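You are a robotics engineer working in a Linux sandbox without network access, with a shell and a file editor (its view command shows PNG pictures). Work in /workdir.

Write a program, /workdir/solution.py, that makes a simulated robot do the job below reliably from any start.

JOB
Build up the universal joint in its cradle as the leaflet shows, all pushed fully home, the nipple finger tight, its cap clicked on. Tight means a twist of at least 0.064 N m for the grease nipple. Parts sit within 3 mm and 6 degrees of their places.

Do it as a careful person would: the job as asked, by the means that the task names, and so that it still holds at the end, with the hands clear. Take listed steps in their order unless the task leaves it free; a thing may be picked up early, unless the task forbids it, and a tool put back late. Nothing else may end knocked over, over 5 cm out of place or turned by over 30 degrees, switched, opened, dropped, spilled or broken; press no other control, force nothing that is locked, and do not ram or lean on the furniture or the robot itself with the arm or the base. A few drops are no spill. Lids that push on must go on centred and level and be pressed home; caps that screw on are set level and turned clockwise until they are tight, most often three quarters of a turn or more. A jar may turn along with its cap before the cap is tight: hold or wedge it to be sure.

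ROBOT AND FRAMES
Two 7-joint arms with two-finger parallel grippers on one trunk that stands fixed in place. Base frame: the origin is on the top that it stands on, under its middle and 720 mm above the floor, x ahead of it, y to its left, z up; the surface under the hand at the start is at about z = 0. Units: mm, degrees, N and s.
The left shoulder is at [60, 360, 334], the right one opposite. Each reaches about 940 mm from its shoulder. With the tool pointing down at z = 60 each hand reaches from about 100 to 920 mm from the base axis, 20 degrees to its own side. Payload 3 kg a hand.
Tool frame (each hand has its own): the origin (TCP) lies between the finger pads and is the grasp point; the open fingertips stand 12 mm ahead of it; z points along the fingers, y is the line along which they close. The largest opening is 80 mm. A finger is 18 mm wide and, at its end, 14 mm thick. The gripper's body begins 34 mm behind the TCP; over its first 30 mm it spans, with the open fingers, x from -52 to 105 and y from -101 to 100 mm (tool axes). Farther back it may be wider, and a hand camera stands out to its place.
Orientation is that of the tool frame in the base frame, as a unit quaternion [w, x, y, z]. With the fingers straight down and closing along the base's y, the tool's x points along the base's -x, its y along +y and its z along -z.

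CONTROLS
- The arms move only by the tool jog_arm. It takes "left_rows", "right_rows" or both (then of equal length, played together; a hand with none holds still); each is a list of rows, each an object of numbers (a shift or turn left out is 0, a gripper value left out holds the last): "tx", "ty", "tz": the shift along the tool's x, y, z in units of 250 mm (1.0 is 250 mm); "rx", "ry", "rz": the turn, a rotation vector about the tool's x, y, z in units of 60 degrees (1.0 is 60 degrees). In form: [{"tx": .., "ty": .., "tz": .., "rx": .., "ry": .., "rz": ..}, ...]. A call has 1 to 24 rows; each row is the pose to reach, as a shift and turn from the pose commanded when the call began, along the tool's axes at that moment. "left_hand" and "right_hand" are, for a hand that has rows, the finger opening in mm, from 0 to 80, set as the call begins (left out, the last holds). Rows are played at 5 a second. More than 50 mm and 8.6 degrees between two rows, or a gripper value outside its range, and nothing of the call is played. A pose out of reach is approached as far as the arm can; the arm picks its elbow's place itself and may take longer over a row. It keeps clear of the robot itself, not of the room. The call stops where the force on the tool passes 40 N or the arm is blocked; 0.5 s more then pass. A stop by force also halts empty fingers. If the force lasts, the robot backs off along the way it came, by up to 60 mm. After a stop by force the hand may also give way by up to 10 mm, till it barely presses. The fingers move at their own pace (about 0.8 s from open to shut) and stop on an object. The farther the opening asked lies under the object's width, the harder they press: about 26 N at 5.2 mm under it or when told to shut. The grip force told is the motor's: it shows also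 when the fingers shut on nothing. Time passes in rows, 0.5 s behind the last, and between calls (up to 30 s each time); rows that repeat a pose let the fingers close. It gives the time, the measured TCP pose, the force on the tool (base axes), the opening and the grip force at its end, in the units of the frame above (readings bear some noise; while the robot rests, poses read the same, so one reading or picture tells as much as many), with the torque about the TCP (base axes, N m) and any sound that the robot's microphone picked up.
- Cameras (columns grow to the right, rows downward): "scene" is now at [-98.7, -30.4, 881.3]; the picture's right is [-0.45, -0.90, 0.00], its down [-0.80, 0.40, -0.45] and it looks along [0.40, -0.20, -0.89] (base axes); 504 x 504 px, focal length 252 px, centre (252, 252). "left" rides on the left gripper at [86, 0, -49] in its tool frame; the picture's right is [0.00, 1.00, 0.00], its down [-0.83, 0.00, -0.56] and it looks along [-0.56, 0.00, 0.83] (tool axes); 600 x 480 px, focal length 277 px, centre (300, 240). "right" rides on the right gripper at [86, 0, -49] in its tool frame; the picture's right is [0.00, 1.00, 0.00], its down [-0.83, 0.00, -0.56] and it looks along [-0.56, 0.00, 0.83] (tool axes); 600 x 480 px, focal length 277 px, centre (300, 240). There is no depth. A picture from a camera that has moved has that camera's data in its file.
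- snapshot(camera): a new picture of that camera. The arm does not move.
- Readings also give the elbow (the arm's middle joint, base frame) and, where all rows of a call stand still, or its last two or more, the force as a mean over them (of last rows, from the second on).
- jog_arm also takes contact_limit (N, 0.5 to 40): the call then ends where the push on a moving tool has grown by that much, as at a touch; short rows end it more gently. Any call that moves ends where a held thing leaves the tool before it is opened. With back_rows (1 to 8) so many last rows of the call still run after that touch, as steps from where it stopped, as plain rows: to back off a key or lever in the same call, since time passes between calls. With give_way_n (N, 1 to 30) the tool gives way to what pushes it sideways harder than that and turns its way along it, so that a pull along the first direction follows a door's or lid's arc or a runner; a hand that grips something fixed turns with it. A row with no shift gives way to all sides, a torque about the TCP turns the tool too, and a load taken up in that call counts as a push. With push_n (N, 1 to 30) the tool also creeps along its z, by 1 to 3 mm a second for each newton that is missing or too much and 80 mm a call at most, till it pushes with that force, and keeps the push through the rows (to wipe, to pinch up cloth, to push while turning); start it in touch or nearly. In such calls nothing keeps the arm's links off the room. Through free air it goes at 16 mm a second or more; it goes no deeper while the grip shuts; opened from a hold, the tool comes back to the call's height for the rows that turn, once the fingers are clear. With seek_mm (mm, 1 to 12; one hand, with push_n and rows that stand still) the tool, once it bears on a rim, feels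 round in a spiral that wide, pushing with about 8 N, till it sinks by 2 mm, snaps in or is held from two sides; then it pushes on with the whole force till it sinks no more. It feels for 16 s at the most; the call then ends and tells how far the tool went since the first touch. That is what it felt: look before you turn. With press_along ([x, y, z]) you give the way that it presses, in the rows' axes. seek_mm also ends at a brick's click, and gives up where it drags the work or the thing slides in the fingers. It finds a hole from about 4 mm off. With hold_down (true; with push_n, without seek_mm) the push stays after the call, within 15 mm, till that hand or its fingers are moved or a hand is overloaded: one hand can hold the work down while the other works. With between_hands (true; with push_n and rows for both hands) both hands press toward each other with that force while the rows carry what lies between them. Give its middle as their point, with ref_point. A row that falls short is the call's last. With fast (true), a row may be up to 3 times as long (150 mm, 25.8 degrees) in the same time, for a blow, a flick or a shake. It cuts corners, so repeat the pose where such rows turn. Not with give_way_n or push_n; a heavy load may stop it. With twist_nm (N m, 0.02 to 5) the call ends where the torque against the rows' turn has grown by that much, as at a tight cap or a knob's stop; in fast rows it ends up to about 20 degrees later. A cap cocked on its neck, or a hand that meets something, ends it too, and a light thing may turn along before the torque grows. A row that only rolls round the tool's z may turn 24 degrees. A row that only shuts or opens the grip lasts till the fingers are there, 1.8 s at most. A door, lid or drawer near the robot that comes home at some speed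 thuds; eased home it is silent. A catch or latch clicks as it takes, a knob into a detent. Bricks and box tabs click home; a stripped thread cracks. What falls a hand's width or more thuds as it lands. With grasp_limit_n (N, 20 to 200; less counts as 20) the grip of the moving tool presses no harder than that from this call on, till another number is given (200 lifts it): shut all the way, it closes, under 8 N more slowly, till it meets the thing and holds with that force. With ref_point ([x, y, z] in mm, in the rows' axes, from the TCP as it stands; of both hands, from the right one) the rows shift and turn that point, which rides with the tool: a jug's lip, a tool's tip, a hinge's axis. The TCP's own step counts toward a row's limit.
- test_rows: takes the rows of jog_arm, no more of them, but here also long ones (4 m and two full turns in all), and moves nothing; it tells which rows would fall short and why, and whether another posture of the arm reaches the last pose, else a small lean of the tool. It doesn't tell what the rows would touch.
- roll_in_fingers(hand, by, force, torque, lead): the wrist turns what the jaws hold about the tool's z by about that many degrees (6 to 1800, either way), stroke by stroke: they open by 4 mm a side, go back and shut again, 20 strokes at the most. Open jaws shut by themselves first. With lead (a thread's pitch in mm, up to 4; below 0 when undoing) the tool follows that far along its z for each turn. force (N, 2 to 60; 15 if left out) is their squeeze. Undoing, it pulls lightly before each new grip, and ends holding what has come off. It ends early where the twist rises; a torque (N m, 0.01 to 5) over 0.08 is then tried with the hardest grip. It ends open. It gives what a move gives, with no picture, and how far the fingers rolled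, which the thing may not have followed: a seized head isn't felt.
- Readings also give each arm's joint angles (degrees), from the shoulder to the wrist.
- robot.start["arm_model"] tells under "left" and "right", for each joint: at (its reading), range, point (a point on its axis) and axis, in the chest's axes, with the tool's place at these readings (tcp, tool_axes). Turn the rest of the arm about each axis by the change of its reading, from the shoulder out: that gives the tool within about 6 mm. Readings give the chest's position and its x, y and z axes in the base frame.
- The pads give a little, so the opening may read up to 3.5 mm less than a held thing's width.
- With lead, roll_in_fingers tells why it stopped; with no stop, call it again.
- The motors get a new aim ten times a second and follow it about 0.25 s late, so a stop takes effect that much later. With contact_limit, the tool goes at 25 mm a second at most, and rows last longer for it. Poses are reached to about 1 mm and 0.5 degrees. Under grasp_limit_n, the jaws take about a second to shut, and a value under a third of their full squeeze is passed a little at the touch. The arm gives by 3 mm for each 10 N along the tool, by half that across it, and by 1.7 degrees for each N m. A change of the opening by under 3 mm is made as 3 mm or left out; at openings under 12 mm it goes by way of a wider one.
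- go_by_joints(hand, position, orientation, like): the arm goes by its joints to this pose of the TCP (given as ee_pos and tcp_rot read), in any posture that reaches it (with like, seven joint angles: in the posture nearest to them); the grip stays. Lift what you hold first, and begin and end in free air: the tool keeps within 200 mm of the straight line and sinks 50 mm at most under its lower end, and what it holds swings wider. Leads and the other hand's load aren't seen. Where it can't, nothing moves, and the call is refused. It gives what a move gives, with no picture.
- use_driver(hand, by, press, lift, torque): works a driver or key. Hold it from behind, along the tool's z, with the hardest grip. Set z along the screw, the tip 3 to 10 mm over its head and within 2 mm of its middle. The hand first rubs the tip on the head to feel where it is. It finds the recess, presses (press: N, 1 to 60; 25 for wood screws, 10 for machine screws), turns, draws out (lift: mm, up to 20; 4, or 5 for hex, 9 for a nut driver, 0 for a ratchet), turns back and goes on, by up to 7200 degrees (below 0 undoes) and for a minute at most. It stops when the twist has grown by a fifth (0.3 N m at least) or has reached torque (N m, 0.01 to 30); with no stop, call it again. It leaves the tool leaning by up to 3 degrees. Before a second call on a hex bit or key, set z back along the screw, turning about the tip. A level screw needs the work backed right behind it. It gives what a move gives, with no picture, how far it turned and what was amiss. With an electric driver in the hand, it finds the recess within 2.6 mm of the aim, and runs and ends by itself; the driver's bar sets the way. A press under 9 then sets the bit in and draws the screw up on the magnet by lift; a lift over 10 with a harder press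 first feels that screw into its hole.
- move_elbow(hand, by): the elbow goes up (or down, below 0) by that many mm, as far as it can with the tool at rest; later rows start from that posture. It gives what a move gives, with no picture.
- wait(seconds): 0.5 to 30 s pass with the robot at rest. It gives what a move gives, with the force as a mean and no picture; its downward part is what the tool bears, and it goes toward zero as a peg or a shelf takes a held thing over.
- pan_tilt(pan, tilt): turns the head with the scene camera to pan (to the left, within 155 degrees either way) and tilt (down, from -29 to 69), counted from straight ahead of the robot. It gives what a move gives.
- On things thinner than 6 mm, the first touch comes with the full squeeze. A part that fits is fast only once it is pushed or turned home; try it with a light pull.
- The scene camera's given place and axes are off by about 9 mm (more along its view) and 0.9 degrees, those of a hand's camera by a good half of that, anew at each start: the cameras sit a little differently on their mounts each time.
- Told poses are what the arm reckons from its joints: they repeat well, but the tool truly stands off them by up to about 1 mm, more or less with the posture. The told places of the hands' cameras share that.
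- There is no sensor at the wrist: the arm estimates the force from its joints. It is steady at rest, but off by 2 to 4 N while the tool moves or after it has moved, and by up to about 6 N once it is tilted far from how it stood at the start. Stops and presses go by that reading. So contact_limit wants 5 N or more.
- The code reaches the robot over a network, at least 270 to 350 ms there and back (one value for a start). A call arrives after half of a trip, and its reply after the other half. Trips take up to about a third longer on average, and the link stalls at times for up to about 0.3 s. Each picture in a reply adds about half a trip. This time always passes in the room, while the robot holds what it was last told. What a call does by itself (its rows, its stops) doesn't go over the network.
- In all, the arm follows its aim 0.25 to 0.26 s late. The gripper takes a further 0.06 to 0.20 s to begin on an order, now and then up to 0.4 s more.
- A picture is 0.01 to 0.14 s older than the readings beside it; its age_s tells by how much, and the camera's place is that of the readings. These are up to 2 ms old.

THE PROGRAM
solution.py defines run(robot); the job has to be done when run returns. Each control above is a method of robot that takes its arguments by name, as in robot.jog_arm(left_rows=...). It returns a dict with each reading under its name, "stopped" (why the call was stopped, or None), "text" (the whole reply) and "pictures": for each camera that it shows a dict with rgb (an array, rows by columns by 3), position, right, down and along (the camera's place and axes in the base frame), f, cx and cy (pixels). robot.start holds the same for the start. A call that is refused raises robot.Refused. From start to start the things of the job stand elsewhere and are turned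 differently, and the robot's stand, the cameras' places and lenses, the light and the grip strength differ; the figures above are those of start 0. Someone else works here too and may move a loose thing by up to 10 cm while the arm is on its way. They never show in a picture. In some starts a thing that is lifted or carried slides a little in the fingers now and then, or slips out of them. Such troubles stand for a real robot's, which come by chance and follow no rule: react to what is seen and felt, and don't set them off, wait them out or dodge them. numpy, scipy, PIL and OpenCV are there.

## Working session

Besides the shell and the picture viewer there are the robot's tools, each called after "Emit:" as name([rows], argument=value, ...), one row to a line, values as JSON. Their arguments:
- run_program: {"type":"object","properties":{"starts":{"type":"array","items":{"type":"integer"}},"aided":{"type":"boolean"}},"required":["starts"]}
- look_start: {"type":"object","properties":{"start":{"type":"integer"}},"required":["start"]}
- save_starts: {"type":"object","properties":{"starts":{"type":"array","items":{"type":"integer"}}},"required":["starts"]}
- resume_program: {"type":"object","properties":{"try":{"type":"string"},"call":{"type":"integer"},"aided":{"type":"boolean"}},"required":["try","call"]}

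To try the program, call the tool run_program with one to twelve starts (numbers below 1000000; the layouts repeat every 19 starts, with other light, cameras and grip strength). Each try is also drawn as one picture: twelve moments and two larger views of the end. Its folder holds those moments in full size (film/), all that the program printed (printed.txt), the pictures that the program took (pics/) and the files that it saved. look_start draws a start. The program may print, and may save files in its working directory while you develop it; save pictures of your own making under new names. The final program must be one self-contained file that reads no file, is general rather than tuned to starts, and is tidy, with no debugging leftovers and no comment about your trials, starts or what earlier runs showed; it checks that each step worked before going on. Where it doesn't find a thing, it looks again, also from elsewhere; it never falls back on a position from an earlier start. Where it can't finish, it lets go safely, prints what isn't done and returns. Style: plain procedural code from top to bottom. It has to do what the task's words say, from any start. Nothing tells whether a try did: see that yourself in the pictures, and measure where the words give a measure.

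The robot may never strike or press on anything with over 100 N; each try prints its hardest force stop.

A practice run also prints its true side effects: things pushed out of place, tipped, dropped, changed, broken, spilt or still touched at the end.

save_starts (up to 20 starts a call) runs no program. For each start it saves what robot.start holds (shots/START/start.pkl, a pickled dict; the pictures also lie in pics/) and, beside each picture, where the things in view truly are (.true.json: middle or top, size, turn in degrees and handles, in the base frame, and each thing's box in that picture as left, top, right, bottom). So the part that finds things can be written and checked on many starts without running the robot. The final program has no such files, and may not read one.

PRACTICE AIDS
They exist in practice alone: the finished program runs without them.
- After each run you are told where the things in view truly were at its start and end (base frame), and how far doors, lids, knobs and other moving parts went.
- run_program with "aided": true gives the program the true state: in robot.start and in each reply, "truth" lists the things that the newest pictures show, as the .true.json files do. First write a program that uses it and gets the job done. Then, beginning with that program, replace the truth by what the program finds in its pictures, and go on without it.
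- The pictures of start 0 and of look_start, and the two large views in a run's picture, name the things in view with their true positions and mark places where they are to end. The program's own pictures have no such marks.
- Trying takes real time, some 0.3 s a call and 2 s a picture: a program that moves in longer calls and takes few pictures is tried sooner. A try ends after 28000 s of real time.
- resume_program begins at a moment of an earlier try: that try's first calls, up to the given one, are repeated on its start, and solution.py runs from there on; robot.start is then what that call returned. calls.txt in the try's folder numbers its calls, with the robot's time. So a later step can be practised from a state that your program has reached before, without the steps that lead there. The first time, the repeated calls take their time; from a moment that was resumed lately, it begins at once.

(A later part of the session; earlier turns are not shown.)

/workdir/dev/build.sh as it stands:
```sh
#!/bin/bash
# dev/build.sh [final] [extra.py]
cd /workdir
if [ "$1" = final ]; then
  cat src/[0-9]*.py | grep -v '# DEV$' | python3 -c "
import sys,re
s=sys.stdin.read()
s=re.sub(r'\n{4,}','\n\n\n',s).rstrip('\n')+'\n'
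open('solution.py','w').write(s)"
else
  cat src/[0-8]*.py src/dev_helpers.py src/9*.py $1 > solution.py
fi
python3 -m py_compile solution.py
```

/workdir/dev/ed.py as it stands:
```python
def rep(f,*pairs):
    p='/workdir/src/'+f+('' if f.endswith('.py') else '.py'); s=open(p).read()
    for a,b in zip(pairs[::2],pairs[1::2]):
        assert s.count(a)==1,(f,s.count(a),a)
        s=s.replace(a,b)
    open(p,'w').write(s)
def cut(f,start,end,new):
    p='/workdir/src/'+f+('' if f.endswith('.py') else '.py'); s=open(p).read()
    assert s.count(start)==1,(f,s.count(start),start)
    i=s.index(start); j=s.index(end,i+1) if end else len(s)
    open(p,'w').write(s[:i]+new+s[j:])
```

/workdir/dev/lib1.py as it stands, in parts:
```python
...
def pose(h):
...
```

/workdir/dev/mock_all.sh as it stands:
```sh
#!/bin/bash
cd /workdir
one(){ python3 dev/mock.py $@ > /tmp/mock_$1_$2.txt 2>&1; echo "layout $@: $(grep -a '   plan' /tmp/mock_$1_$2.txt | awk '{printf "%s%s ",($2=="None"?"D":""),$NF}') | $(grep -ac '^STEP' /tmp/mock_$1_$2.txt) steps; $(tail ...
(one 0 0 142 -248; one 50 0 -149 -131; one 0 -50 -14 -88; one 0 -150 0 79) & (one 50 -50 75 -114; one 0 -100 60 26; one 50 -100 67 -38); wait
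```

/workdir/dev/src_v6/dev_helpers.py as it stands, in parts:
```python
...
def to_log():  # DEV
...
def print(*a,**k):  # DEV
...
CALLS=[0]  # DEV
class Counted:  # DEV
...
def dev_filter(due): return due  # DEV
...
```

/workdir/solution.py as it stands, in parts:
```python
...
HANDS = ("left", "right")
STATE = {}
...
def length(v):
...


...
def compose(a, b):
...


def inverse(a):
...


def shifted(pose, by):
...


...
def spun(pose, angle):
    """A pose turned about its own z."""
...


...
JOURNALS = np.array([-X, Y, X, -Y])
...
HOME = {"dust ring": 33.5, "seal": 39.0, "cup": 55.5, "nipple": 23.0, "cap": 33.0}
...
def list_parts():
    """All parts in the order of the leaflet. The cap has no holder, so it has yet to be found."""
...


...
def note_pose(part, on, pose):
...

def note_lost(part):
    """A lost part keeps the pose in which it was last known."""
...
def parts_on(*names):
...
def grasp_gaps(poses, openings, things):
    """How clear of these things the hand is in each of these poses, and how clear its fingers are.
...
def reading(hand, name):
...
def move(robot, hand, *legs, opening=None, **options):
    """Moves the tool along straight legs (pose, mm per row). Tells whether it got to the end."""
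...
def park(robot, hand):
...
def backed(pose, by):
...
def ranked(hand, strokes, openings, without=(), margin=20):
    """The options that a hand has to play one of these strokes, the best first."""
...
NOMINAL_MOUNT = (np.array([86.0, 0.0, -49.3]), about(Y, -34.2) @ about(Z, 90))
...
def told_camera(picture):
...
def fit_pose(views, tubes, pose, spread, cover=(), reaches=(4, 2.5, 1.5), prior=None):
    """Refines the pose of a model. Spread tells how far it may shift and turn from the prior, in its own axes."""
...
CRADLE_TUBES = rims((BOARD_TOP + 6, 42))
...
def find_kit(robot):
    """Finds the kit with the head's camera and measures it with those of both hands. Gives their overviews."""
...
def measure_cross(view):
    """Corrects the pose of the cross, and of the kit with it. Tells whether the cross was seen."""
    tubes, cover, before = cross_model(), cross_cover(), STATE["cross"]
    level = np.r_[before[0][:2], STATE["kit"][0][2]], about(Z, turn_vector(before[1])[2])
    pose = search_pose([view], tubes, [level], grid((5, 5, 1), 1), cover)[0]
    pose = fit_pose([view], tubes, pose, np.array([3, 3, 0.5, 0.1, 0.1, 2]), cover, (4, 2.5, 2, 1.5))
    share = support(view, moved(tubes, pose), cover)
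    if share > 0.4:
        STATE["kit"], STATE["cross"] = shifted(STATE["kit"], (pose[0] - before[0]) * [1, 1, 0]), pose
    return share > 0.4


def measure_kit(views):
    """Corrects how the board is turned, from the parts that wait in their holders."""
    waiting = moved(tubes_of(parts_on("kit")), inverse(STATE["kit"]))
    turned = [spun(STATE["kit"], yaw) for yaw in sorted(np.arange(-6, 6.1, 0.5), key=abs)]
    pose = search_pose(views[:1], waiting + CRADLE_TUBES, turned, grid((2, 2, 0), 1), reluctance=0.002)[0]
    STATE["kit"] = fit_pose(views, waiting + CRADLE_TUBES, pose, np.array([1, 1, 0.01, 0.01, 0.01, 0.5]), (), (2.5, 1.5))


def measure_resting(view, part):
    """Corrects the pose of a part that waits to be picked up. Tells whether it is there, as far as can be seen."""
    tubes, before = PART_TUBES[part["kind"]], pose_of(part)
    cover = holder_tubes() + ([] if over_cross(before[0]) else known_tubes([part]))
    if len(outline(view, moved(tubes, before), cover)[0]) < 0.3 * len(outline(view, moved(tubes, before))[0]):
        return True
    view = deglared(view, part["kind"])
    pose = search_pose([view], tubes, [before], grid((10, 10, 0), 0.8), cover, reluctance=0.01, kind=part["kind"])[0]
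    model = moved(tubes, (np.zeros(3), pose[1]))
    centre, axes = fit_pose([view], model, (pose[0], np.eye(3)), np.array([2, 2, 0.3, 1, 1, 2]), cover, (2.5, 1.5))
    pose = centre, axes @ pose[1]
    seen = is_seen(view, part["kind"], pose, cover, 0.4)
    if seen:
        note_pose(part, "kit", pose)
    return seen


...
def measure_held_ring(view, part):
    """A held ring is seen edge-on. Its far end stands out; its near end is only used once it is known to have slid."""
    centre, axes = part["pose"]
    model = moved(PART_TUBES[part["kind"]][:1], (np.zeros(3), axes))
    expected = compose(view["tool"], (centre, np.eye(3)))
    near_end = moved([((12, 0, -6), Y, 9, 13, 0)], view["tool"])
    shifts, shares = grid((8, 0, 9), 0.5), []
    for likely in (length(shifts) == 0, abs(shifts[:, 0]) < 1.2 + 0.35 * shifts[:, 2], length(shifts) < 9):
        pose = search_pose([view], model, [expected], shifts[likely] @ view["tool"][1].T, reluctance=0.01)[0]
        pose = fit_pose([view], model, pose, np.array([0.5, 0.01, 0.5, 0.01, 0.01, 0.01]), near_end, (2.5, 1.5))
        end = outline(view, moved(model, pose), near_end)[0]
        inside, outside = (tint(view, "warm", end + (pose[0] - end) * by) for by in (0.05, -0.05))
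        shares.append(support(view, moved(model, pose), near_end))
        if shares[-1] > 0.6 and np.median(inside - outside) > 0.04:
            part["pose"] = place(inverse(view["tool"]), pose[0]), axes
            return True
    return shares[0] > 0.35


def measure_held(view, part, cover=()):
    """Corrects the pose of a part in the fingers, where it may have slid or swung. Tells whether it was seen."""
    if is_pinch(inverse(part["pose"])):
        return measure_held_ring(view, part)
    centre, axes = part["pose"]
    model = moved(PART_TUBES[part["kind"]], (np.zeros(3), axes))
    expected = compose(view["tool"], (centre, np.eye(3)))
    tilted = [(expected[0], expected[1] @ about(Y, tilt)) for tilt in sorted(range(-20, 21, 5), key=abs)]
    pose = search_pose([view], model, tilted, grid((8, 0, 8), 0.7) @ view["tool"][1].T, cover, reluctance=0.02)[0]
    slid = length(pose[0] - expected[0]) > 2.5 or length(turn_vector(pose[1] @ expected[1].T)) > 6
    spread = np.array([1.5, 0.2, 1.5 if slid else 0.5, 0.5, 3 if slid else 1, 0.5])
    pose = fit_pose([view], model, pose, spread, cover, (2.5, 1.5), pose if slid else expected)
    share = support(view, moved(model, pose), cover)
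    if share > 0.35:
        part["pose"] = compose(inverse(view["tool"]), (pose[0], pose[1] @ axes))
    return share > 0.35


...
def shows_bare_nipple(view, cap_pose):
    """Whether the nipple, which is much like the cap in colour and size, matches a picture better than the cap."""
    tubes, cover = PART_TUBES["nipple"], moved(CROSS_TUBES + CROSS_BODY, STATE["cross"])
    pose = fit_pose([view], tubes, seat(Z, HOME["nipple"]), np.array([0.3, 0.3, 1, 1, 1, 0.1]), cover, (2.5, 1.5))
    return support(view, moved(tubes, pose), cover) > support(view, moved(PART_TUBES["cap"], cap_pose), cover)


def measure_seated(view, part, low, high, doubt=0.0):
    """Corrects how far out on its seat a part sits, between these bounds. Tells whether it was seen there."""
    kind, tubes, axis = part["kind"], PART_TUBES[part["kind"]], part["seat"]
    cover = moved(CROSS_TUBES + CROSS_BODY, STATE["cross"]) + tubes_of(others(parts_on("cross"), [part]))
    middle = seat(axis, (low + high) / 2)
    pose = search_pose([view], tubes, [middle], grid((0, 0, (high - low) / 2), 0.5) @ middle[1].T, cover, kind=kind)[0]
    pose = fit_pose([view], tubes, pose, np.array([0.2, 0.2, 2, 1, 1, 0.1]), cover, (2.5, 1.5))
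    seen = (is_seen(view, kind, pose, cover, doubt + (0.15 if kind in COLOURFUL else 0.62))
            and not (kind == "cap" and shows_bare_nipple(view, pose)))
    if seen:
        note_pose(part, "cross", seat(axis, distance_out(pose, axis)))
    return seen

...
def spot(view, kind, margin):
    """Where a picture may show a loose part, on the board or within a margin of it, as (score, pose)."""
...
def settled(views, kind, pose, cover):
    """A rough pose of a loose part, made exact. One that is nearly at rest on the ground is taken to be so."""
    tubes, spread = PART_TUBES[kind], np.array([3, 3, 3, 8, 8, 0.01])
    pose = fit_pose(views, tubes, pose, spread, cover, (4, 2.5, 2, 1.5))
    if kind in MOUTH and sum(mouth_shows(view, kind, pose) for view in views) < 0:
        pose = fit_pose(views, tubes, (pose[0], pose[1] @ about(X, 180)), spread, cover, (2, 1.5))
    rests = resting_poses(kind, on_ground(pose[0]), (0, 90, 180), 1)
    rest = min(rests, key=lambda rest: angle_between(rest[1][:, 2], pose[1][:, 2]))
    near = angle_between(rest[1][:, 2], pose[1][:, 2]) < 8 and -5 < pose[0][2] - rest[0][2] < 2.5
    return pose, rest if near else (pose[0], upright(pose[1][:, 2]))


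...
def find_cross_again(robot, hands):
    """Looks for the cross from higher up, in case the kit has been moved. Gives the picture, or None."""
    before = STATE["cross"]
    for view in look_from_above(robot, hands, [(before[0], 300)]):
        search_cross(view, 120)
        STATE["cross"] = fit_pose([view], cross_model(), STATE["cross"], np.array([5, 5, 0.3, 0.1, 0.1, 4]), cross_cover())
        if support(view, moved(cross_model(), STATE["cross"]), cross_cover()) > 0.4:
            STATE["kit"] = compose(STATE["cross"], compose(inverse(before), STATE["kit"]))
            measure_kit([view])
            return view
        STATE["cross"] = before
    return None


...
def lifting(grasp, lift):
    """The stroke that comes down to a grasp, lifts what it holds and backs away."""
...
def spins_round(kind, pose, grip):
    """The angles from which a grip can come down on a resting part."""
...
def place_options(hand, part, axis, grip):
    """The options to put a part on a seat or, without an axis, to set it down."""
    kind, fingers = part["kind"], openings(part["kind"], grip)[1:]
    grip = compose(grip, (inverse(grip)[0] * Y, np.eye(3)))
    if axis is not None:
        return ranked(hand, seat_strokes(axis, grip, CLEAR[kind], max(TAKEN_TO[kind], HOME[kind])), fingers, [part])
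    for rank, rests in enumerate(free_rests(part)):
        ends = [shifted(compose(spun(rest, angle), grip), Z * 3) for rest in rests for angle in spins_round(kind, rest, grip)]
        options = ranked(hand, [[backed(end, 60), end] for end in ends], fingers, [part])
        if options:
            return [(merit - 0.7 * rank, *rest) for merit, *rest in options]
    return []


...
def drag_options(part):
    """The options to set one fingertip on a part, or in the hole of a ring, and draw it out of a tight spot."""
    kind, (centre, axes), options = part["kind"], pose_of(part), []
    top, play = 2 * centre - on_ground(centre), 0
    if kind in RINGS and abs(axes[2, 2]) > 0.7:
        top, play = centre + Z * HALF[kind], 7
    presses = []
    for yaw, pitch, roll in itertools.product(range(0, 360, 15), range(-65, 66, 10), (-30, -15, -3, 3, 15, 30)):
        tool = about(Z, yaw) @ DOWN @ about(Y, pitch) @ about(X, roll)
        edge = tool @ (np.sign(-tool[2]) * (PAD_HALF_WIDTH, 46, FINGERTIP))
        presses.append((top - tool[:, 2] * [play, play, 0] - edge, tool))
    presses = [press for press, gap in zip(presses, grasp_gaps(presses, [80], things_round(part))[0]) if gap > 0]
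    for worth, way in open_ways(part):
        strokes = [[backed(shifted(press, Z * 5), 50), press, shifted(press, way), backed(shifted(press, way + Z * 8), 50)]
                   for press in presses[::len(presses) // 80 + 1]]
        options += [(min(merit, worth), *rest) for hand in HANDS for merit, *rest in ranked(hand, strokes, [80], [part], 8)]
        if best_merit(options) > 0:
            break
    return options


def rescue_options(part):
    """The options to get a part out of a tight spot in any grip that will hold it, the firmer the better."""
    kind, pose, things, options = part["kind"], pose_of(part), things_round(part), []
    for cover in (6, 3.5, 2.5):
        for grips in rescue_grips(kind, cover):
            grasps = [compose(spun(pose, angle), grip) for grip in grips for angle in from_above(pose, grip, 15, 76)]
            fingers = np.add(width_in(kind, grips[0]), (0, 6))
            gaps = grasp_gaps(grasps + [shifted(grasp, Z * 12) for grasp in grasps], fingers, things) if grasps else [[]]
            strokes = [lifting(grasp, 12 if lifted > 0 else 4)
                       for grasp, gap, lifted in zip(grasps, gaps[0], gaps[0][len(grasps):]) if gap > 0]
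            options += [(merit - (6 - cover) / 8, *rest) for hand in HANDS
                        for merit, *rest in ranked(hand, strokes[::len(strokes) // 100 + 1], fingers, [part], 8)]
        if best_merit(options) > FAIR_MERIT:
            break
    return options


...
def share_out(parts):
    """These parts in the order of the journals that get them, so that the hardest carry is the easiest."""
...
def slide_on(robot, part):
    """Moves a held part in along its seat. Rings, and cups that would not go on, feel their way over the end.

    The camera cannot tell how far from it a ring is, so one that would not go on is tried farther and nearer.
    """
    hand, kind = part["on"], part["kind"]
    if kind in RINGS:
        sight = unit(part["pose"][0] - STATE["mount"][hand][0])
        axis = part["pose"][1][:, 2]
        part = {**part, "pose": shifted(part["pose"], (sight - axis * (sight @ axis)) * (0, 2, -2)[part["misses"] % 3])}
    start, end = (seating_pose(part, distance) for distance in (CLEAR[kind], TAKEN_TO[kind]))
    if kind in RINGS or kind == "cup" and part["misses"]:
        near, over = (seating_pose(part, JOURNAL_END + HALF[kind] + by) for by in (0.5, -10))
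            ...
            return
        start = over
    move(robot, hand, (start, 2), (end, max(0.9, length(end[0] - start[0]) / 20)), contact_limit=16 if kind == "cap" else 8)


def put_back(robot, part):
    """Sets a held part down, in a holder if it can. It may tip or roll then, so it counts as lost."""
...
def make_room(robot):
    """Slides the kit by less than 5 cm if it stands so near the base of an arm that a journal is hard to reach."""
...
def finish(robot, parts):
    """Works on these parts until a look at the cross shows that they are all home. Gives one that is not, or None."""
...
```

```bash
cd /workdir; cat > dev/e.py <<'EOF'
exec(open('/workdir/dev/ed.py').read())
rep('65_measuring','''    STATE["kit"] = fit_pose(views, waiting + CRADLE_TUBES, pose, np.array([1, 1, 0.01, 0.01, 0.01, 0.5]), (), (2.5, 1.5))
''','''    STATE["kit"] = fit_pose(views, waiting + CRADLE_TUBES, pose, (1, 1, 0.01, 0.01, 0.01, 0.5), (), (2.5, 1.5))
''','np.array([3, 3, 0.5, 0.1, 0.1, 2])','(3, 3, 0.5, 0.1, 0.1, 2)','np.array([2, 2, 0.3, 1, 1, 2])','(2, 2, 0.3, 1, 1, 2)',
'np.array([0.5, 0.01, 0.5, 0.01, 0.01, 0.01])','(0.5, 0.01, 0.5, 0.01, 0.01, 0.01)',
'np.array([1.5, 0.2, 1.5 if slid else 0.5, 0.5, 3 if slid else 1, 0.5])','(1.5, 0.2, 1.5, 0.5, 3, 0.5) if slid else (1.5, 0.2, 0.5, 0.5, 1, 0.5)',
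'np.array([0.3, 0.3, 1, 1, 1, 0.1])','(0.3, 0.3, 1, 1, 1, 0.1)','np.array([0.2, 0.2, 2, 1, 1, 0.1])','(0.2, 0.2, 2, 1, 1, 0.1)')
rep('67_searching','np.array([5, 5, 0.3, 0.1, 0.1, 4])','(5, 5, 0.3, 0.1, 0.1, 4)','np.array([3, 3, 3, 8, 8, 0.01])','(3, 3, 3, 8, 8, 0.01)')
rep('70_grips','''        ends = [shifted(compose(spun(rest, angle), grip), Z * 3) for rest in rests for angle in spins_round(kind, rest, grip)]
''','''        ends = [shifted(compose(spun(rest, angle), grip), Z * 3)
                for rest in rests for angle in spins_round(kind, rest, grip)]
''','''        strokes = [[backed(shifted(press, Z * 5), 50), press, shifted(press, way), backed(shifted(press, way + Z * 8), 50)]
                   for press in presses[::len(presses) // 80 + 1]]
        options += [(min(merit, worth), *rest) for hand in HANDS for merit, *rest in ranked(hand, strokes, [80], [part], 8)]
''','''        strokes = [[backed(shifted(press, Z * 5), 50), press, shifted(press, way),
                    backed(shifted(press, way + Z * 8), 50)] for press in presses[::len(presses) // 80 + 1]]
        options += [(min(merit, worth), *rest)
                    for hand in HANDS for merit, *rest in ranked(hand, strokes, [80], [part], 8)]
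''','''            gaps = grasp_gaps(grasps + [shifted(grasp, Z * 12) for grasp in grasps], fingers, things) if grasps else [[]]
            strokes = [lifting(grasp, 12 if lifted > 0 else 4)
                       for grasp, gap, lifted in zip(grasps, gaps[0], gaps[0][len(grasps):]) if gap > 0]
''','''            raised = [shifted(grasp, Z * 12) for grasp in grasps]
            gaps = grasp_gaps(grasps + raised, fingers, things)[0] if grasps else []
            strokes = [lifting(grasp, 12 if raised_gap > 0 else 4)
                       for grasp, gap, raised_gap in zip(grasps, gaps, gaps[len(grasps):]) if gap > 0]
''')
rep('80_steps','''    move(robot, hand, (start, 2), (end, max(0.9, length(end[0] - start[0]) / 20)), contact_limit=16 if kind == "cap" else 8)
''','''    step = max(0.9, length(end[0] - start[0]) / 20)
    move(robot, hand, (start, 2), (end, step), contact_limit=16 if kind == "cap" else 8)
''')
EOF
python3 dev/e.py; grep -n "def take_stock" src/*; cat > src/90_run.py <<'EOF'


# ---------------------------------------------------------------- the job

def take_stock(start):
    STATE.update(readings=start, aim={}, heard="", tried=[], parts=list_parts())
    STATE["mount"] = {"scene": (np.zeros(3), np.eye(3)), "left": NOMINAL_MOUNT, "right": NOMINAL_MOUNT}
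    STATE["shoulder"], STATE["told offset"] = {}, {}
    for hand in HANDS:
        STATE["shoulder"][hand] = np.add(start["chest position"], start["arm_model"][hand]["point"][0])
        told_tool = compose(told_camera(start["pictures"][hand]), inverse(NOMINAL_MOUNT))
        STATE["told offset"][hand] = told_tool[0] - reading(hand, "ee_pos")


def note_cap(views):
    """Notes where the cap stands, if these pictures show it, so that the hands keep clear of it."""
    sightings = [found for view in views for found in spot(view, "cap", 70) if found[0] > 0.65]
    print('cap', [(round(float(score), 2), pose[0].round()) for score, pose in sightings])  # DEV
    if sightings:
        centre = max(sightings, key=lambda found: found[0])[1][0]
        note_pose(STATE["parts"][-1], "kit", (centre, np.eye(3)))


def build_joint(robot):
    """Does the steps of the leaflet in their order. Gives what went wrong, or None."""
    overviews = find_kit(robot)
    if not overviews:
        return "the kit was not found"
    measure_kit(overviews)
    note_cap(overviews)
    make_room(robot)
    due = []
    for kind in HOME:
        parts = [part for part in STATE["parts"] if part["kind"] == kind]
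        for part, axis in zip(share_out(parts), JOURNALS) if len(parts) > 1 else [(parts[0], Z)]:
            part["goal"] = axis
            due.append(part)
        if kind == "cap":
            note_lost(parts[0])  # It stands loose, so it is looked for anew.
        due = dev_filter(due)  # DEV
        failed = finish(robot, due)
        if failed:
            return f"a {failed['kind']} could not be fitted"
    return None


def clear_hands(robot):
    """Sets down whatever is still held, and takes both arms out of the way."""
    for _ in range(3):
        for part in parts_on(*HANDS):
            put_back(robot, part)
    for hand in HANDS:
        park(robot, hand)


def run(robot):
    robot = Counted(robot); to_log()  # DEV
    take_stock(robot.start)
    try:
        trouble = build_joint(robot)
    except robot.Refused as refusal:
        trouble = f"a move was refused ({refusal})"
    clear_hands(robot)
    if trouble:
        undone = ", ".join(part["kind"] for part in STATE["parts"] if not part["home"])
        print(f"Not finished: {trouble}. Still to be fitted: {undone}.")
    else:
        print("The universal joint is built up.")
    print('END', STATE["readings"]["t"], 'calls', CALLS[0])  # DEV
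EOF
dev/build.sh final; awk 'length>120 {print FILENAME": "FNR": "length": "$0}' solution.py; dev/build.sh; time dev/mock_all.sh 2>&1 | tail -30
```

```text
src/90_run.py:3:def take_stock(start):
layout 50 -50 75 -114: 1.07 1.16 1.15 1.15 1.14 1.26 1.27 1.27 1.0 0.29 0.98 0.81 1.03 1.07  | 38 steps; The universal joint is built up. END 800.8 calls 287 think 46.185959661999995 hold 237.02494238499838 pics 92 
layout 0 0 142 -248: 1.08 1.18 1.16 1.17 1.15 1.09 1.23 1.28 0.41 0.53 0.41 0.81 1.26 0.92  | 38 steps; The universal joint is built up. END 801.4 calls 283 think 54.87300372599991 hold 242.36496631041243 pics 92 
layout 0 -100 60 26: 1.06 1.16 1.16 1.15 1.14 1.27 1.28 1.27 0.79 0.86 0.27 0.81 0.96 0.94  | 38 steps; The universal joint is built up. END 842.9 calls 304 think 45.755732922 hold 241.58334466951527 pics 96 
layout 50 0 -149 -131: 1.08 1.17 1.21 1.15 1.14 1.17 1.3 1.27 1.1 0.94 0.86 0.8 1.13 0.16  | 38 steps; The universal joint is built up. END 835.7 calls 304 think 51.409348450999985 hold 235.70630856187324 pics 92 
layout 50 -100 67 -38: 1.06 1.16 1.15 1.14 1.12 1.26 1.26 1.25 0.61 0.46 0.95 0.85 0.94 0.94  | 38 steps; The universal joint is built up. END 827.6 calls 307 think 43.700618529999964 hold 237.6942942593979 pics 92 
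layout 0 -50 -14 -88: 1.07 1.16 1.16 1.17 1.16 1.27 1.3 1.25 -0.19 1.13 0.6 0.41 0.65 1.12 -0.04  | 40 steps; The universal joint is built up. END 906.0 calls 329 think 72.89372233399988 hold 256.75277327448805 pics 96 
layout 0 -150 0 79: 0.59 1.15 1.15 1.15 0.6 1.26 1.25 1.23 -0.05 1.12 0.9 0.5 0.84 0.89 0.82  | 40 steps; The universal joint is built up. END 930.3 calls 347 think 58.916090210000014 hold 255.22629913157348 pics 100
real	4m6.500s
user	6m13.628s
sys	0m9.501s
```

Emit:
run_program(starts=[3005,3013,3006,3004,3012,3017,3015,3002,3003,3010,3014,3020], aided=true)

```text
start 3005: the program ran to its end; ended at 948 s after 401 calls; force stops 0; side effects: none; picture: runs/042_start3005/film.png
truly, at the start (base frame, mm): 
truly, at the end (base frame, mm): dust ring middle [331.0, -153.0, 94.0], turned -1.0 degrees; rubber seal middle [369.0, -187.0, 94.0], turned -91.0 degrees; needle cup middle [274.0, -185.0, 94.0], turned 89.0 degrees; dust ring middle [329.0, -220.0, 94.0], turned 179.0 degrees; rubber seal middle [331.0, -147.0, 94.0], turned -1.0 degrees; needle cup middle [387.0, -187.0, 94.0], turned -91.0 degrees; dust ring middle [364.0, -187.0, 94.0], turned -91.0 degrees; rubber seal middle [329.0, -225.0, 94.0], turned 179.0 degrees; needle cup middle [331.0, -131.0, 94.0], turned -1.0 degrees; dust ring middle [297.0, -185.0, 94.0], turned 89.0 degrees; rubber seal middle [291.0, -185.0, 94.0], turned 89.0 degrees; needle cup middle [329.0, -242.0, 94.0], turned 178.0 degrees; grease nipple middle [330.0, -186.0, 117.0], turned 60.0 degrees; dust cap middle [330.0, -186.0, 127.0], turned 165.0 degrees; wing nut middle [350.0, 341.0, 157.0], turned -90.0 degrees; copper washer middle [350.0, 341.0, 143.0], turned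 -90.0 degrees
The universal joint is built up.
END 948.3 calls 401

start 3013: the program ran to its end; ended at 1131 s after 488 calls; force stops 0; side effects: none; picture: runs/042_start3013/film.png
truly, at the start (base frame, mm): 
truly, at the end (base frame, mm): dust ring middle [280.0, -202.0, 94.0], turned 0.0 degrees; rubber seal middle [280.0, -197.0, 94.0], turned 0.0 degrees; needle cup middle [335.0, -236.0, 94.0], turned -90.0 degrees; dust ring middle [313.0, -236.0, 94.0], turned -90.0 degrees; rubber seal middle [240.0, -235.0, 94.0], turned 90.0 degrees; needle cup middle [224.0, -235.0, 94.0], turned 90.0 degrees; dust ring middle [279.0, -269.0, 94.0], turned 180.0 degrees; rubber seal middle [319.0, -236.0, 94.0], turned -90.0 degrees; needle cup middle [280.0, -180.0, 94.0], turned 0.0 degrees; dust ring middle [246.0, -236.0, 94.0], turned 90.0 degrees; rubber seal middle [279.0, -275.0, 94.0], turned 180.0 degrees; needle cup middle [279.0, -291.0, 94.0], turned 179.0 degrees; grease nipple middle [280.0, -236.0, 117.0], turned 120.0 degrees; dust cap middle [280.0, -236.0, 127.0], turned -24.0 degrees; wing nut middle [300.0, 291.0, 157.0], turned -90.0 degrees; copper washer middle [300.0, 291.0, 143.0], turned -90.0 degrees
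The universal joint is built up.
END 1131.2 calls 488

start 3006: the program ran to its end; ended at 1086 s after 457 calls; force stops 0; side effects: none; picture: runs/042_start3006/film.png
truly, at the start (base frame, mm): dust ring middle [205.0, -187.0, 33.0], turned -90.0 degrees; rubber seal middle [205.0, -107.0, 33.0], turned -90.0 degrees; needle cup middle [215.0, -485.0, 34.0], turned -90.0 degrees; dust ring middle [263.0, -187.0, 33.0], turned -90.0 degrees; rubber seal middle [263.0, -107.0, 33.0], turned -90.0 degrees; needle cup middle [215.0, -565.0, 34.0], turned -90.0 degrees; dust ring middle [321.0, -187.0, 33.0], turned -90.0 degrees; rubber seal middle [321.0, -107.0, 33.0], turned -90.0 degrees; needle cup middle [300.0, -485.0, 34.0], turned -90.0 degrees; dust ring middle [379.0, -187.0, 33.0], turned -90.0 degrees; rubber seal middle [379.0, -107.0, 33.0], turned -90.0 degrees; needle cup middle [300.0, -565.0, 34.0], turned -90.0 degrees; grease nipple middle [385.0, -486.0, 33.0], turned -90.0 degrees; dust cap middle [281.0, -256.0, 22.0], turned 97.0 degrees; lorry joint cross middle [280.0, -336.0, 94.0], turned -90.0 degrees; new filter element middle [370.0, 16.0, 50.0], turned -90.0 degrees
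truly, at the end (base frame, mm): dust ring middle [318.0, -274.0, 94.0], turned -2.0 degrees; rubber seal middle [318.0, -268.0, 94.0], turned -2.0 degrees; needle cup middle [262.0, -306.0, 94.0], turned 88.0 degrees; dust ring middle [351.0, -309.0, 94.0], turned -92.0 degrees; rubber seal middle [356.0, -309.0, 94.0], turned -92.0 degrees; needle cup middle [373.0, -309.0, 94.0], turned -92.0 degrees; dust ring middle [316.0, -341.0, 94.0], turned 178.0 degrees; rubber seal middle [316.0, -347.0, 94.0], turned 178.0 degrees; needle cup middle [319.0, -252.0, 94.0], turned -2.0 degrees; dust ring middle [284.0, -306.0, 94.0], turned 88.0 degrees; rubber seal middle [278.0, -306.0, 94.0], turned 88.0 degrees; needle cup middle [315.0, -363.0, 94.0], turned 178.0 degrees; grease nipple middle [317.0, -307.0, 117.0], turned 88.0 degrees; dust cap middle [317.0, -307.0, 127.0], turned 9.0 degrees; ball stud middle [544.0, 462.0, 16.0], turned to -0.0 degrees (shut 0.0, open 22.0); ball joint middle [580.0, 447.0, 14.0], turned 122.0 degrees
truly, parts that move: ball stud turns from 0 (shut) to 22 (open) degrees: -0 at the start, -0 to -0 on the way, -0 at the end
The universal joint is built up.
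END 1085.8 calls 457

start 3004: the program ran to its end; ended at 1052 s after 466 calls; force stops 0; side effects: none; picture: runs/042_start3004/film.png
truly, at the start (base frame, mm): 
truly, at the end (base frame, mm): dust ring middle [318.0, -225.0, 94.0], turned -2.0 degrees; rubber seal middle [318.0, -219.0, 94.0], turned -1.0 degrees; needle cup middle [262.0, -257.0, 94.0], turned 88.0 degrees; dust ring middle [351.0, -259.0, 94.0], turned -92.0 degrees; rubber seal middle [356.0, -259.0, 94.0], turned -92.0 degrees; needle cup middle [373.0, -260.0, 94.0], turned -91.0 degrees; dust ring middle [316.0, -292.0, 94.0], turned 178.0 degrees; rubber seal middle [278.0, -257.0, 94.0], turned 88.0 degrees; needle cup middle [319.0, -203.0, 94.0], turned -1.0 degrees; dust ring middle [284.0, -257.0, 94.0], turned 88.0 degrees; rubber seal middle [316.0, -297.0, 94.0], turned 178.0 degrees; needle cup middle [316.0, -314.0, 94.0], turned 178.0 degrees; grease nipple middle [317.0, -258.0, 117.0], turned 151.0 degrees; dust cap middle [317.0, -258.0, 127.0], turned 29.0 degrees; wing nut middle [300.0, 241.0, 157.0], turned -90.0 degrees; copper washer middle [300.0, 241.0, 143.0], turned -90.0 degrees
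truly, parts that move: ball stud turns from 0 (shut) to 22 (open) degrees: -0 at the start, -0 to -0 on the way, -0 at the end
The universal joint is built up.
END 1051.5 calls 466

start 3012: the program ran to its end; ended at 1380 s after 572 calls; force stops 0; side effects: none; picture: runs/042_start3012/film.png
truly, at the start (base frame, mm): 
truly, at the end (base frame, mm): dust ring middle [330.0, -202.0, 94.0], turned -1.0 degrees; rubber seal middle [369.0, -236.0, 94.0], turned -91.0 degrees; needle cup middle [274.0, -235.0, 94.0], turned 89.0 degrees; dust ring middle [363.0, -236.0, 94.0], turned -91.0 degrees; rubber seal middle [330.0, -197.0, 94.0], turned -1.0 degrees; needle cup middle [330.0, -180.0, 94.0], turned -1.0 degrees; dust ring middle [329.0, -269.0, 94.0], turned 179.0 degrees; rubber seal middle [291.0, -235.0, 94.0], turned 89.0 degrees; needle cup middle [385.0, -237.0, 94.0], turned -91.0 degrees; dust ring middle [296.0, -235.0, 94.0], turned 89.0 degrees; rubber seal middle [329.0, -275.0, 94.0], turned 179.0 degrees; needle cup middle [329.0, -291.0, 94.0], turned 179.0 degrees; grease nipple middle [330.0, -236.0, 117.0], turned 91.0 degrees; dust cap middle [330.0, -236.0, 127.0], turned -161.0 degrees; wing nut middle [350.0, 291.0, 157.0], turned -90.0 degrees; copper washer middle [350.0, 291.0, 143.0], turned -90.0 degrees
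The seal has slipped out of the fingers.
The seal has slipped out of the fingers.
The universal joint is built up.
END 1379.7 calls 572

start 3017: the program ran to its end; ended at 954 s after 399 calls; force stops 1, the hardest at 40 N; side effects: none; picture: runs/042_start3017/film.png
truly, at the start (base frame, mm): dust ring middle [255.0, -137.0, 33.0], turned -90.0 degrees; rubber seal middle [255.0, -57.0, 33.0], turned -90.0 degrees; needle cup middle [265.0, -435.0, 34.0], turned -90.0 degrees; dust ring middle [313.0, -137.0, 33.0], turned -90.0 degrees; rubber seal middle [313.0, -57.0, 33.0], turned -90.0 degrees; needle cup middle [265.0, -515.0, 34.0], turned -90.0 degrees; dust ring middle [371.0, -137.0, 33.0], turned -90.0 degrees; rubber seal middle [371.0, -57.0, 33.0], turned -90.0 degrees; needle cup middle [350.0, -435.0, 34.0], turned -90.0 degrees; dust ring middle [429.0, -137.0, 33.0], turned -90.0 degrees; rubber seal middle [429.0, -57.0, 33.0], turned -90.0 degrees; needle cup middle [350.0, -515.0, 34.0], turned -90.0 degrees; grease nipple middle [435.0, -436.0, 33.0], turned -90.0 degrees; dust cap middle [397.0, -324.0, 22.0], turned -99.0 degrees; lorry joint cross middle [330.0, -286.0, 94.0], turned -90.0 degrees; pebble middle [655.0, -66.0, 4.0], turned -71.0 degrees
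truly, at the end (base frame, mm): dust ring middle [330.0, -253.0, 94.0], turned -1.0 degrees; rubber seal middle [330.0, -247.0, 94.0], turned -1.0 degrees; needle cup middle [274.0, -285.0, 94.0], turned 89.0 degrees; dust ring middle [363.0, -286.0, 94.0], turned -91.0 degrees; rubber seal middle [369.0, -287.0, 94.0], turned -91.0 degrees; needle cup middle [331.0, -231.0, 94.0], turned -1.0 degrees; dust ring middle [296.0, -286.0, 94.0], turned 89.0 degrees; rubber seal middle [329.0, -325.0, 94.0], turned 179.0 degrees; needle cup middle [385.0, -287.0, 94.0], turned -91.0 degrees; dust ring middle [329.0, -320.0, 94.0], turned 179.0 degrees; rubber seal middle [291.0, -286.0, 94.0], turned 89.0 degrees; needle cup middle [329.0, -342.0, 94.0], turned 179.0 degrees; grease nipple middle [330.0, -286.0, 117.0], turned 151.0 degrees; dust cap middle [330.0, -286.0, 127.0], turned -40.0 degrees; wing nut middle [350.0, 241.0, 157.0], turned -90.0 degrees; copper washer middle [350.0, 241.0, 143.0], turned -90.0 degrees
The universal joint is built up.
END 954.2 calls 399

start 3015: the program ran to its end; ended at 995 s after 421 calls; force stops 0; side effects: none; picture: runs/042_start3015/film.png
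truly, at the start (base frame, mm): rubber seal middle [255.0, -7.0, 33.0], turned -90.0 degrees; needle cup middle [265.0, -385.0, 34.0], turned -90.0 degrees; dust ring middle [313.0, -87.0, 33.0], turned -90.0 degrees; rubber seal middle [313.0, -7.0, 33.0], turned -90.0 degrees; needle cup middle [265.0, -465.0, 34.0], turned -90.0 degrees; dust ring middle [371.0, -87.0, 33.0], turned -90.0 degrees; rubber seal middle [371.0, -7.0, 33.0], turned -90.0 degrees; needle cup middle [350.0, -385.0, 34.0], turned -90.0 degrees; dust ring middle [429.0, -87.0, 33.0], turned -90.0 degrees; rubber seal middle [429.0, -7.0, 33.0], turned -90.0 degrees; needle cup middle [350.0, -465.0, 34.0], turned -90.0 degrees; grease nipple middle [435.0, -386.0, 33.0], turned -90.0 degrees; dust cap middle [386.0, -490.0, 22.0], turned -45.0 degrees; leaflet middle [831.0, -16.0, 133.0], turned -98.0 degrees; pebble middle [655.0, -16.0, 4.0], turned -71.0 degrees; pebble middle [650.0, -77.0, 5.0], turned 53.0 degrees
truly, at the end (base frame, mm): dust ring middle [331.0, -203.0, 94.0], turned -1.0 degrees; rubber seal middle [331.0, -197.0, 94.0], turned -1.0 degrees; needle cup middle [274.0, -235.0, 94.0], turned 89.0 degrees; dust ring middle [363.0, -237.0, 94.0], turned -91.0 degrees; rubber seal middle [369.0, -237.0, 94.0], turned -91.0 degrees; needle cup middle [331.0, -181.0, 94.0], turned -1.0 degrees; dust ring middle [329.0, -270.0, 94.0], turned 179.0 degrees; rubber seal middle [291.0, -236.0, 94.0], turned 89.0 degrees; needle cup middle [385.0, -237.0, 94.0], turned -91.0 degrees; dust ring middle [296.0, -236.0, 94.0], turned 89.0 degrees; rubber seal middle [329.0, -275.0, 94.0], turned 179.0 degrees; needle cup middle [329.0, -292.0, 94.0], turned 179.0 degrees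; grease nipple middle [330.0, -236.0, 117.0], turned 91.0 degrees; dust cap middle [330.0, -236.0, 127.0], turned -16.0 degrees; wing nut middle [350.0, 291.0, 157.0], turned -90.0 degrees; copper washer middle [350.0, 291.0, 143.0], turned -90.0 degrees
The universal joint is built up.
END 995.3 calls 421

start 3002: the program ran to its end; ended at 932 s after 397 calls; force stops 0; side effects: none; picture: runs/042_start3002/film.png
truly, at the start (base frame, mm): 
truly, at the end (base frame, mm): dust ring middle [280.0, -153.0, 94.0], turned -1.0 degrees; rubber seal middle [280.0, -147.0, 94.0], turned -1.0 degrees; needle cup middle [281.0, -131.0, 94.0], turned -1.0 degrees; dust ring middle [313.0, -187.0, 94.0], turned -91.0 degrees; rubber seal middle [319.0, -187.0, 94.0], turned -91.0 degrees; needle cup middle [335.0, -187.0, 94.0], turned -91.0 degrees; dust ring middle [279.0, -220.0, 94.0], turned 179.0 degrees; rubber seal middle [279.0, -225.0, 94.0], turned 179.0 degrees; needle cup middle [224.0, -185.0, 94.0], turned 89.0 degrees; dust ring middle [246.0, -186.0, 94.0], turned 89.0 degrees; rubber seal middle [241.0, -186.0, 94.0], turned 89.0 degrees; needle cup middle [279.0, -242.0, 94.0], turned 179.0 degrees; grease nipple middle [280.0, -186.0, 117.0], turned 123.0 degrees; dust cap middle [280.0, -186.0, 127.0], turned 87.0 degrees; wing nut middle [300.0, 341.0, 157.0], turned -90.0 degrees; copper washer middle [300.0, 341.0, 143.0], turned -90.0 degrees
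The universal joint is built up.
END 931.6 calls 397

start 3003: the program ran to its end; ended at 1310 s after 573 calls; force stops 0; side effects: none; picture: runs/042_start3003/film.png
truly, at the start (base frame, mm): dust ring middle [255.0, -87.0, 33.0], turned -90.0 degrees; rubber seal middle [255.0, -7.0, 33.0], turned -90.0 degrees; needle cup middle [265.0, -385.0, 34.0], turned -90.0 degrees; rubber seal middle [313.0, -7.0, 33.0], turned -90.0 degrees; needle cup middle [265.0, -465.0, 34.0], turned -90.0 degrees; dust ring middle [371.0, -87.0, 33.0], turned -90.0 degrees; rubber seal middle [371.0, -7.0, 33.0], turned -90.0 degrees; needle cup middle [350.0, -385.0, 34.0], turned -90.0 degrees; dust ring middle [429.0, -87.0, 33.0], turned -90.0 degrees; rubber seal middle [429.0, -7.0, 33.0], turned -90.0 degrees; needle cup middle [350.0, -465.0, 34.0], turned -90.0 degrees; grease nipple middle [435.0, -386.0, 33.0], turned -90.0 degrees; dust cap middle [462.0, -355.0, 22.0], turned -31.0 degrees; new filter element middle [420.0, 116.0, 50.0], turned -90.0 degrees; leaflet middle [815.0, 11.0, 133.0], turned -90.0 degrees; lorry joint cross middle [330.0, -236.0, 94.0], turned -90.0 degrees
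truly, at the end (base frame, mm): dust ring middle [331.0, -202.0, 94.0], turned -1.0 degrees; rubber seal middle [331.0, -197.0, 94.0], turned -1.0 degrees; needle cup middle [275.0, -235.0, 94.0], turned 89.0 degrees; dust ring middle [364.0, -236.0, 94.0], turned -91.0 degrees; rubber seal middle [369.0, -236.0, 94.0], turned -91.0 degrees; needle cup middle [331.0, -180.0, 94.0], turned -1.0 degrees; dust ring middle [330.0, -269.0, 94.0], turned 179.0 degrees; rubber seal middle [291.0, -235.0, 94.0], turned -91.0 degrees; needle cup middle [386.0, -237.0, 94.0], turned -91.0 degrees; dust ring middle [297.0, -236.0, 94.0], turned 89.0 degrees; rubber seal middle [330.0, -275.0, 94.0], turned 179.0 degrees; needle cup middle [330.0, -292.0, 94.0], turned 179.0 degrees; grease nipple middle [330.0, -236.0, 117.0], turned 91.0 degrees; dust cap middle [330.0, -236.0, 127.0], turned -33.0 degrees; wing nut middle [350.0, 291.0, 157.0], turned -90.0 degrees; copper washer middle [350.0, 291.0, 143.0], turned -90.0 degrees
The universal joint is built up.
END 1309.7 calls 573

start 3010: the program ran to its end; ended at 897 s after 385 calls; force stops 0; side effects: none; picture: runs/042_start3010/film.png
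truly, at the start (base frame, mm): 
truly, at the end (base frame, mm): dust ring middle [281.0, -153.0, 94.0], turned -1.0 degrees; rubber seal middle [281.0, -147.0, 94.0], turned -1.0 degrees; needle cup middle [281.0, -130.0, 94.0], turned -1.0 degrees; dust ring middle [313.0, -187.0, 94.0], turned -91.0 degrees; rubber seal middle [319.0, -187.0, 94.0], turned -91.0 degrees; needle cup middle [335.0, -187.0, 94.0], turned -91.0 degrees; dust ring middle [279.0, -220.0, 94.0], turned 179.0 degrees; rubber seal middle [279.0, -225.0, 94.0], turned 179.0 degrees; needle cup middle [224.0, -185.0, 94.0], turned 89.0 degrees; dust ring middle [246.0, -185.0, 94.0], turned 89.0 degrees; rubber seal middle [241.0, -185.0, 94.0], turned 89.0 degrees; needle cup middle [279.0, -242.0, 94.0], turned 179.0 degrees; grease nipple middle [280.0, -186.0, 117.0], turned 60.0 degrees; dust cap middle [280.0, -186.0, 127.0], turned -45.0 degrees; wing nut middle [300.0, 341.0, 157.0], turned -90.0 degrees; copper washer middle [300.0, 341.0, 143.0], turned -90.0 degrees
The universal joint is built up.
END 897.1 calls 385

start 3014: the program ran to its end; ended at 898 s after 382 calls; force stops 0; side effects: none; picture: runs/042_start3014/film.png
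truly, at the start (base frame, mm): dust ring middle [255.0, -37.0, 33.0], turned -90.0 degrees; rubber seal middle [255.0, 43.0, 33.0], turned -90.0 degrees; needle cup middle [265.0, -335.0, 34.0], turned -90.0 degrees; dust ring middle [313.0, -37.0, 33.0], turned -90.0 degrees; rubber seal middle [313.0, 43.0, 33.0], turned -90.0 degrees; needle cup middle [265.0, -415.0, 34.0], turned -90.0 degrees; dust ring middle [371.0, -37.0, 33.0], turned -90.0 degrees; rubber seal middle [371.0, 43.0, 33.0], turned -90.0 degrees; needle cup middle [350.0, -335.0, 34.0], turned -90.0 degrees; dust ring middle [429.0, -37.0, 33.0], turned -90.0 degrees; rubber seal middle [429.0, 43.0, 33.0], turned -90.0 degrees; needle cup middle [350.0, -415.0, 34.0], turned -90.0 degrees; grease nipple middle [435.0, -336.0, 33.0], turned -90.0 degrees; dust cap middle [452.0, -298.0, 22.0], turned 75.0 degrees; new filter element middle [420.0, 166.0, 50.0], turned -90.0 degrees; lorry joint cross middle [330.0, -186.0, 94.0], turned -90.0 degrees
truly, at the end (base frame, mm): dust ring middle [330.0, -152.0, 94.0], turned 0.0 degrees; rubber seal middle [369.0, -186.0, 94.0], turned -90.0 degrees; needle cup middle [273.0, -186.0, 94.0], turned 90.0 degrees; dust ring middle [330.0, -219.0, 94.0], turned 180.0 degrees; rubber seal middle [330.0, -147.0, 94.0], turned 0.0 degrees; needle cup middle [385.0, -186.0, 94.0], turned -90.0 degrees; dust ring middle [363.0, -186.0, 94.0], turned -90.0 degrees; rubber seal middle [329.0, -225.0, 94.0], turned 180.0 degrees; needle cup middle [330.0, -130.0, 94.0], turned 0.0 degrees; dust ring middle [296.0, -186.0, 94.0], turned 90.0 degrees; rubber seal middle [291.0, -186.0, 94.0], turned 90.0 degrees; needle cup middle [330.0, -241.0,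 94.0], turned 180.0 degrees; grease nipple middle [330.0, -186.0, 117.0], turned 61.0 degrees; dust cap middle [330.0, -186.0, 127.0], turned 75.0 degrees; wing nut middle [350.0, 341.0, 157.0], turned -90.0 degrees; copper washer middle [350.0, 341.0, 143.0], turned -90.0 degrees
The universal joint is built up.
END 897.7 calls 382

start 3020: the program ran to its end; ended at 903 s after 386 calls; force stops 0; side effects: none; picture: runs/042_start3020/film.png
truly, at the start (base frame, mm): 
truly, at the end (base frame, mm): dust ring middle [331.0, -153.0, 94.0], turned -1.0 degrees; rubber seal middle [331.0, -147.0, 94.0], turned -1.0 degrees; needle cup middle [274.0, -185.0, 94.0], turned 89.0 degrees; dust ring middle [329.0, -220.0, 94.0], turned 179.0 degrees; rubber seal middle [369.0, -187.0, 94.0], turned -91.0 degrees; needle cup middle [386.0, -187.0, 94.0], turned -91.0 degrees; dust ring middle [363.0, -187.0, 94.0], turned -91.0 degrees; rubber seal middle [329.0, -225.0, 94.0], turned 179.0 degrees; needle cup middle [329.0, -242.0, 94.0], turned 179.0 degrees; dust ring middle [296.0, -185.0, 94.0], turned 89.0 degrees; rubber seal middle [291.0, -185.0, 94.0], turned 89.0 degrees; needle cup middle [331.0, -130.0, 94.0], turned -1.0 degrees; grease nipple middle [330.0, -186.0, 117.0], turned 120.0 degrees; dust cap middle [330.0, -186.0, 127.0], turned -104.0 degrees; wing nut middle [350.0, 341.0, 157.0], turned -90.0 degrees; copper washer middle [350.0, 341.0, 143.0], turned -90.0 degrees
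The universal joint is built up.
END 902.5 calls 386
```

```bash
cd /workdir; for s in 3017 3003 3013 3012 3004 3006; do echo == $s; grep -an "^STEP\|LOST\|has slipped\|refused\|passed its limit" runs/042_start$s/log.txt | cut -c1-200 | awk '{printf "%s\n",$0}' | sed 's/\. /,/g' | awk 'BEGIN{ORS="\n"} {print}' | grep -av "^$" | cut -c1-110 > /tmp/l_$s; wc -l < /tmp/l_$s; done; grep -an "passed its limit" runs/042_start3017/log.txt | cut -c1-250; cat /tmp/l_3003 | head -50
```

```text
== 3017
39
== 3003
62
== 3013
43
== 3012
51
== 3004
43
== 3006
42
374:   jog l 548.8 [266.4, -432.3, 40.7] e [0.5, 0.4, 0.4, 0.3] F [0.3, -0.5, -0.2] op 37.0 43.0 J [56, 73, 33, 57, -37, 44, -92]   stopped in row 1 (left hand): the force on the tool passed its limit a
33:STEP dust ring [-1,-0,-0.] None kit 37.6 calls 25
42:STEP dust ring [-1,-0,-0.] [-1,-0,-0.] left 63.3 calls 32
59:STEP dust ring [-1,-0,-0.] [-1,-0,-0.] cross 87.0 calls 44
70:STEP dust ring [0,1,0.] None kit 103.1 calls 52
79:STEP dust ring [0,1,0.] [0,1,0.] left 117.2 calls 59
94:STEP dust ring [0,1,0.] [0,1,0.] cross 137.4 calls 69
105:STEP dust ring [1,0,0.] None kit 153.6 calls 77
114:STEP dust ring [1,0,0.] [1,0,0.] left 166.0 calls 84
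131:STEP dust ring [1,0,0.] [1,0,0.] cross 187.2 calls 96
142:STEP dust ring [-0,-1,-0.] None kit 203.9 calls 104
152:STEP dust ring [-0,-1,-0.] [-0,-1,-0.] left 218.9 calls 112
169:STEP dust ring [-0,-1,-0.] [-0,-1,-0.] cross 239.1 calls 123
195:STEP seal [-1,-0,-0.] None kit 259.8 calls 134
204:STEP seal [-1,-0,-0.] [-1,-0,-0.] left 275.7 calls 141
220:STEP seal [-1,-0,-0.] [-1,-0,-0.] left 297.7 calls 152
221:STEP seal [-1,-0,-0.] None left 297.7 calls 152
229:STEP seal [-1,-0,-0.] None None 315.4 calls 159
241:STEP seal [-1,-0,-0.] None kit 342.6 calls 172
249:STEP seal [-1,-0,-0.] [-1,-0,-0.] left 372.5 calls 178
266:STEP seal [-1,-0,-0.] [-1,-0,-0.] cross 395.9 calls 190
277:STEP seal [0,1,0.] None kit 412.9 calls 198
286:STEP seal [0,1,0.] [0,1,0.] left 427.4 calls 205
301:STEP seal [0,1,0.] [0,1,0.] cross 447.6 calls 215
312:STEP seal [0,1,0.] [0,1,0.] cross 464.0 calls 223
322:STEP seal [0,1,0.] [0,1,0.] cross 477.7 calls 230
333:STEP seal [1,0,0.] None kit 492.6 calls 238
341:STEP seal [1,0,0.] [1,0,0.] left 504.5 calls 244
356:STEP seal [1,0,0.] [1,0,0.] left 524.8 calls 254
368:STEP seal [1,0,0.] [1,0,0.] left 536.7 calls 262
382:STEP seal [1,0,0.] None left 555.0 calls 272
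389:STEP seal [1,0,0.] None None 571.6 calls 278
400:STEP seal [1,0,0.] None kit 593.9 calls 290
408:STEP seal [1,0,0.] [1,0,0.] left 621.1 calls 296
423:STEP seal [1,0,0.] [1,0,0.] cross 639.5 calls 306
434:STEP seal [-0,-1,-0.] None kit 655.8 calls 314
442:STEP seal [-0,-1,-0.] [-0,-1,-0.] left 668.7 calls 320
457:STEP seal [-0,-1,-0.] [-0,-1,-0.] left 688.4 calls 330
458:STEP seal [-0,-1,-0.] None left 688.4 calls 330
466:STEP seal [-0,-1,-0.] None None 705.5 calls 337
477:STEP seal [-0,-1,-0.] None kit 728.9 calls 349
485:STEP seal [-0,-1,-0.] [-0,-1,-0.] left 756.1 calls 355
500:STEP seal [-0,-1,-0.] [-0,-1,-0.] left 775.5 calls 366
516:STEP seal [-0,-1,-0.] [-0,-1,-0.] cross 795.7 calls 377
542:STEP cup [-1,-0,-0.] None kit 817.9 calls 388
551:STEP cup [-1,-0,-0.] [-1,-0,-0.] left 841.5 calls 395
566:STEP cup [0,1,0.] None kit 863.4 calls 405
580:STEP cup [0,1,0.] [0,1,0.] right 888.4 calls 417
596:STEP cup [1,0,0.] None kit 911.7 calls 428
605:STEP cup [1,0,0.] [1,0,0.] right 927.9 calls 435
618:STEP cup [-0,-1,-0.] None kit 946.6 calls 443
```

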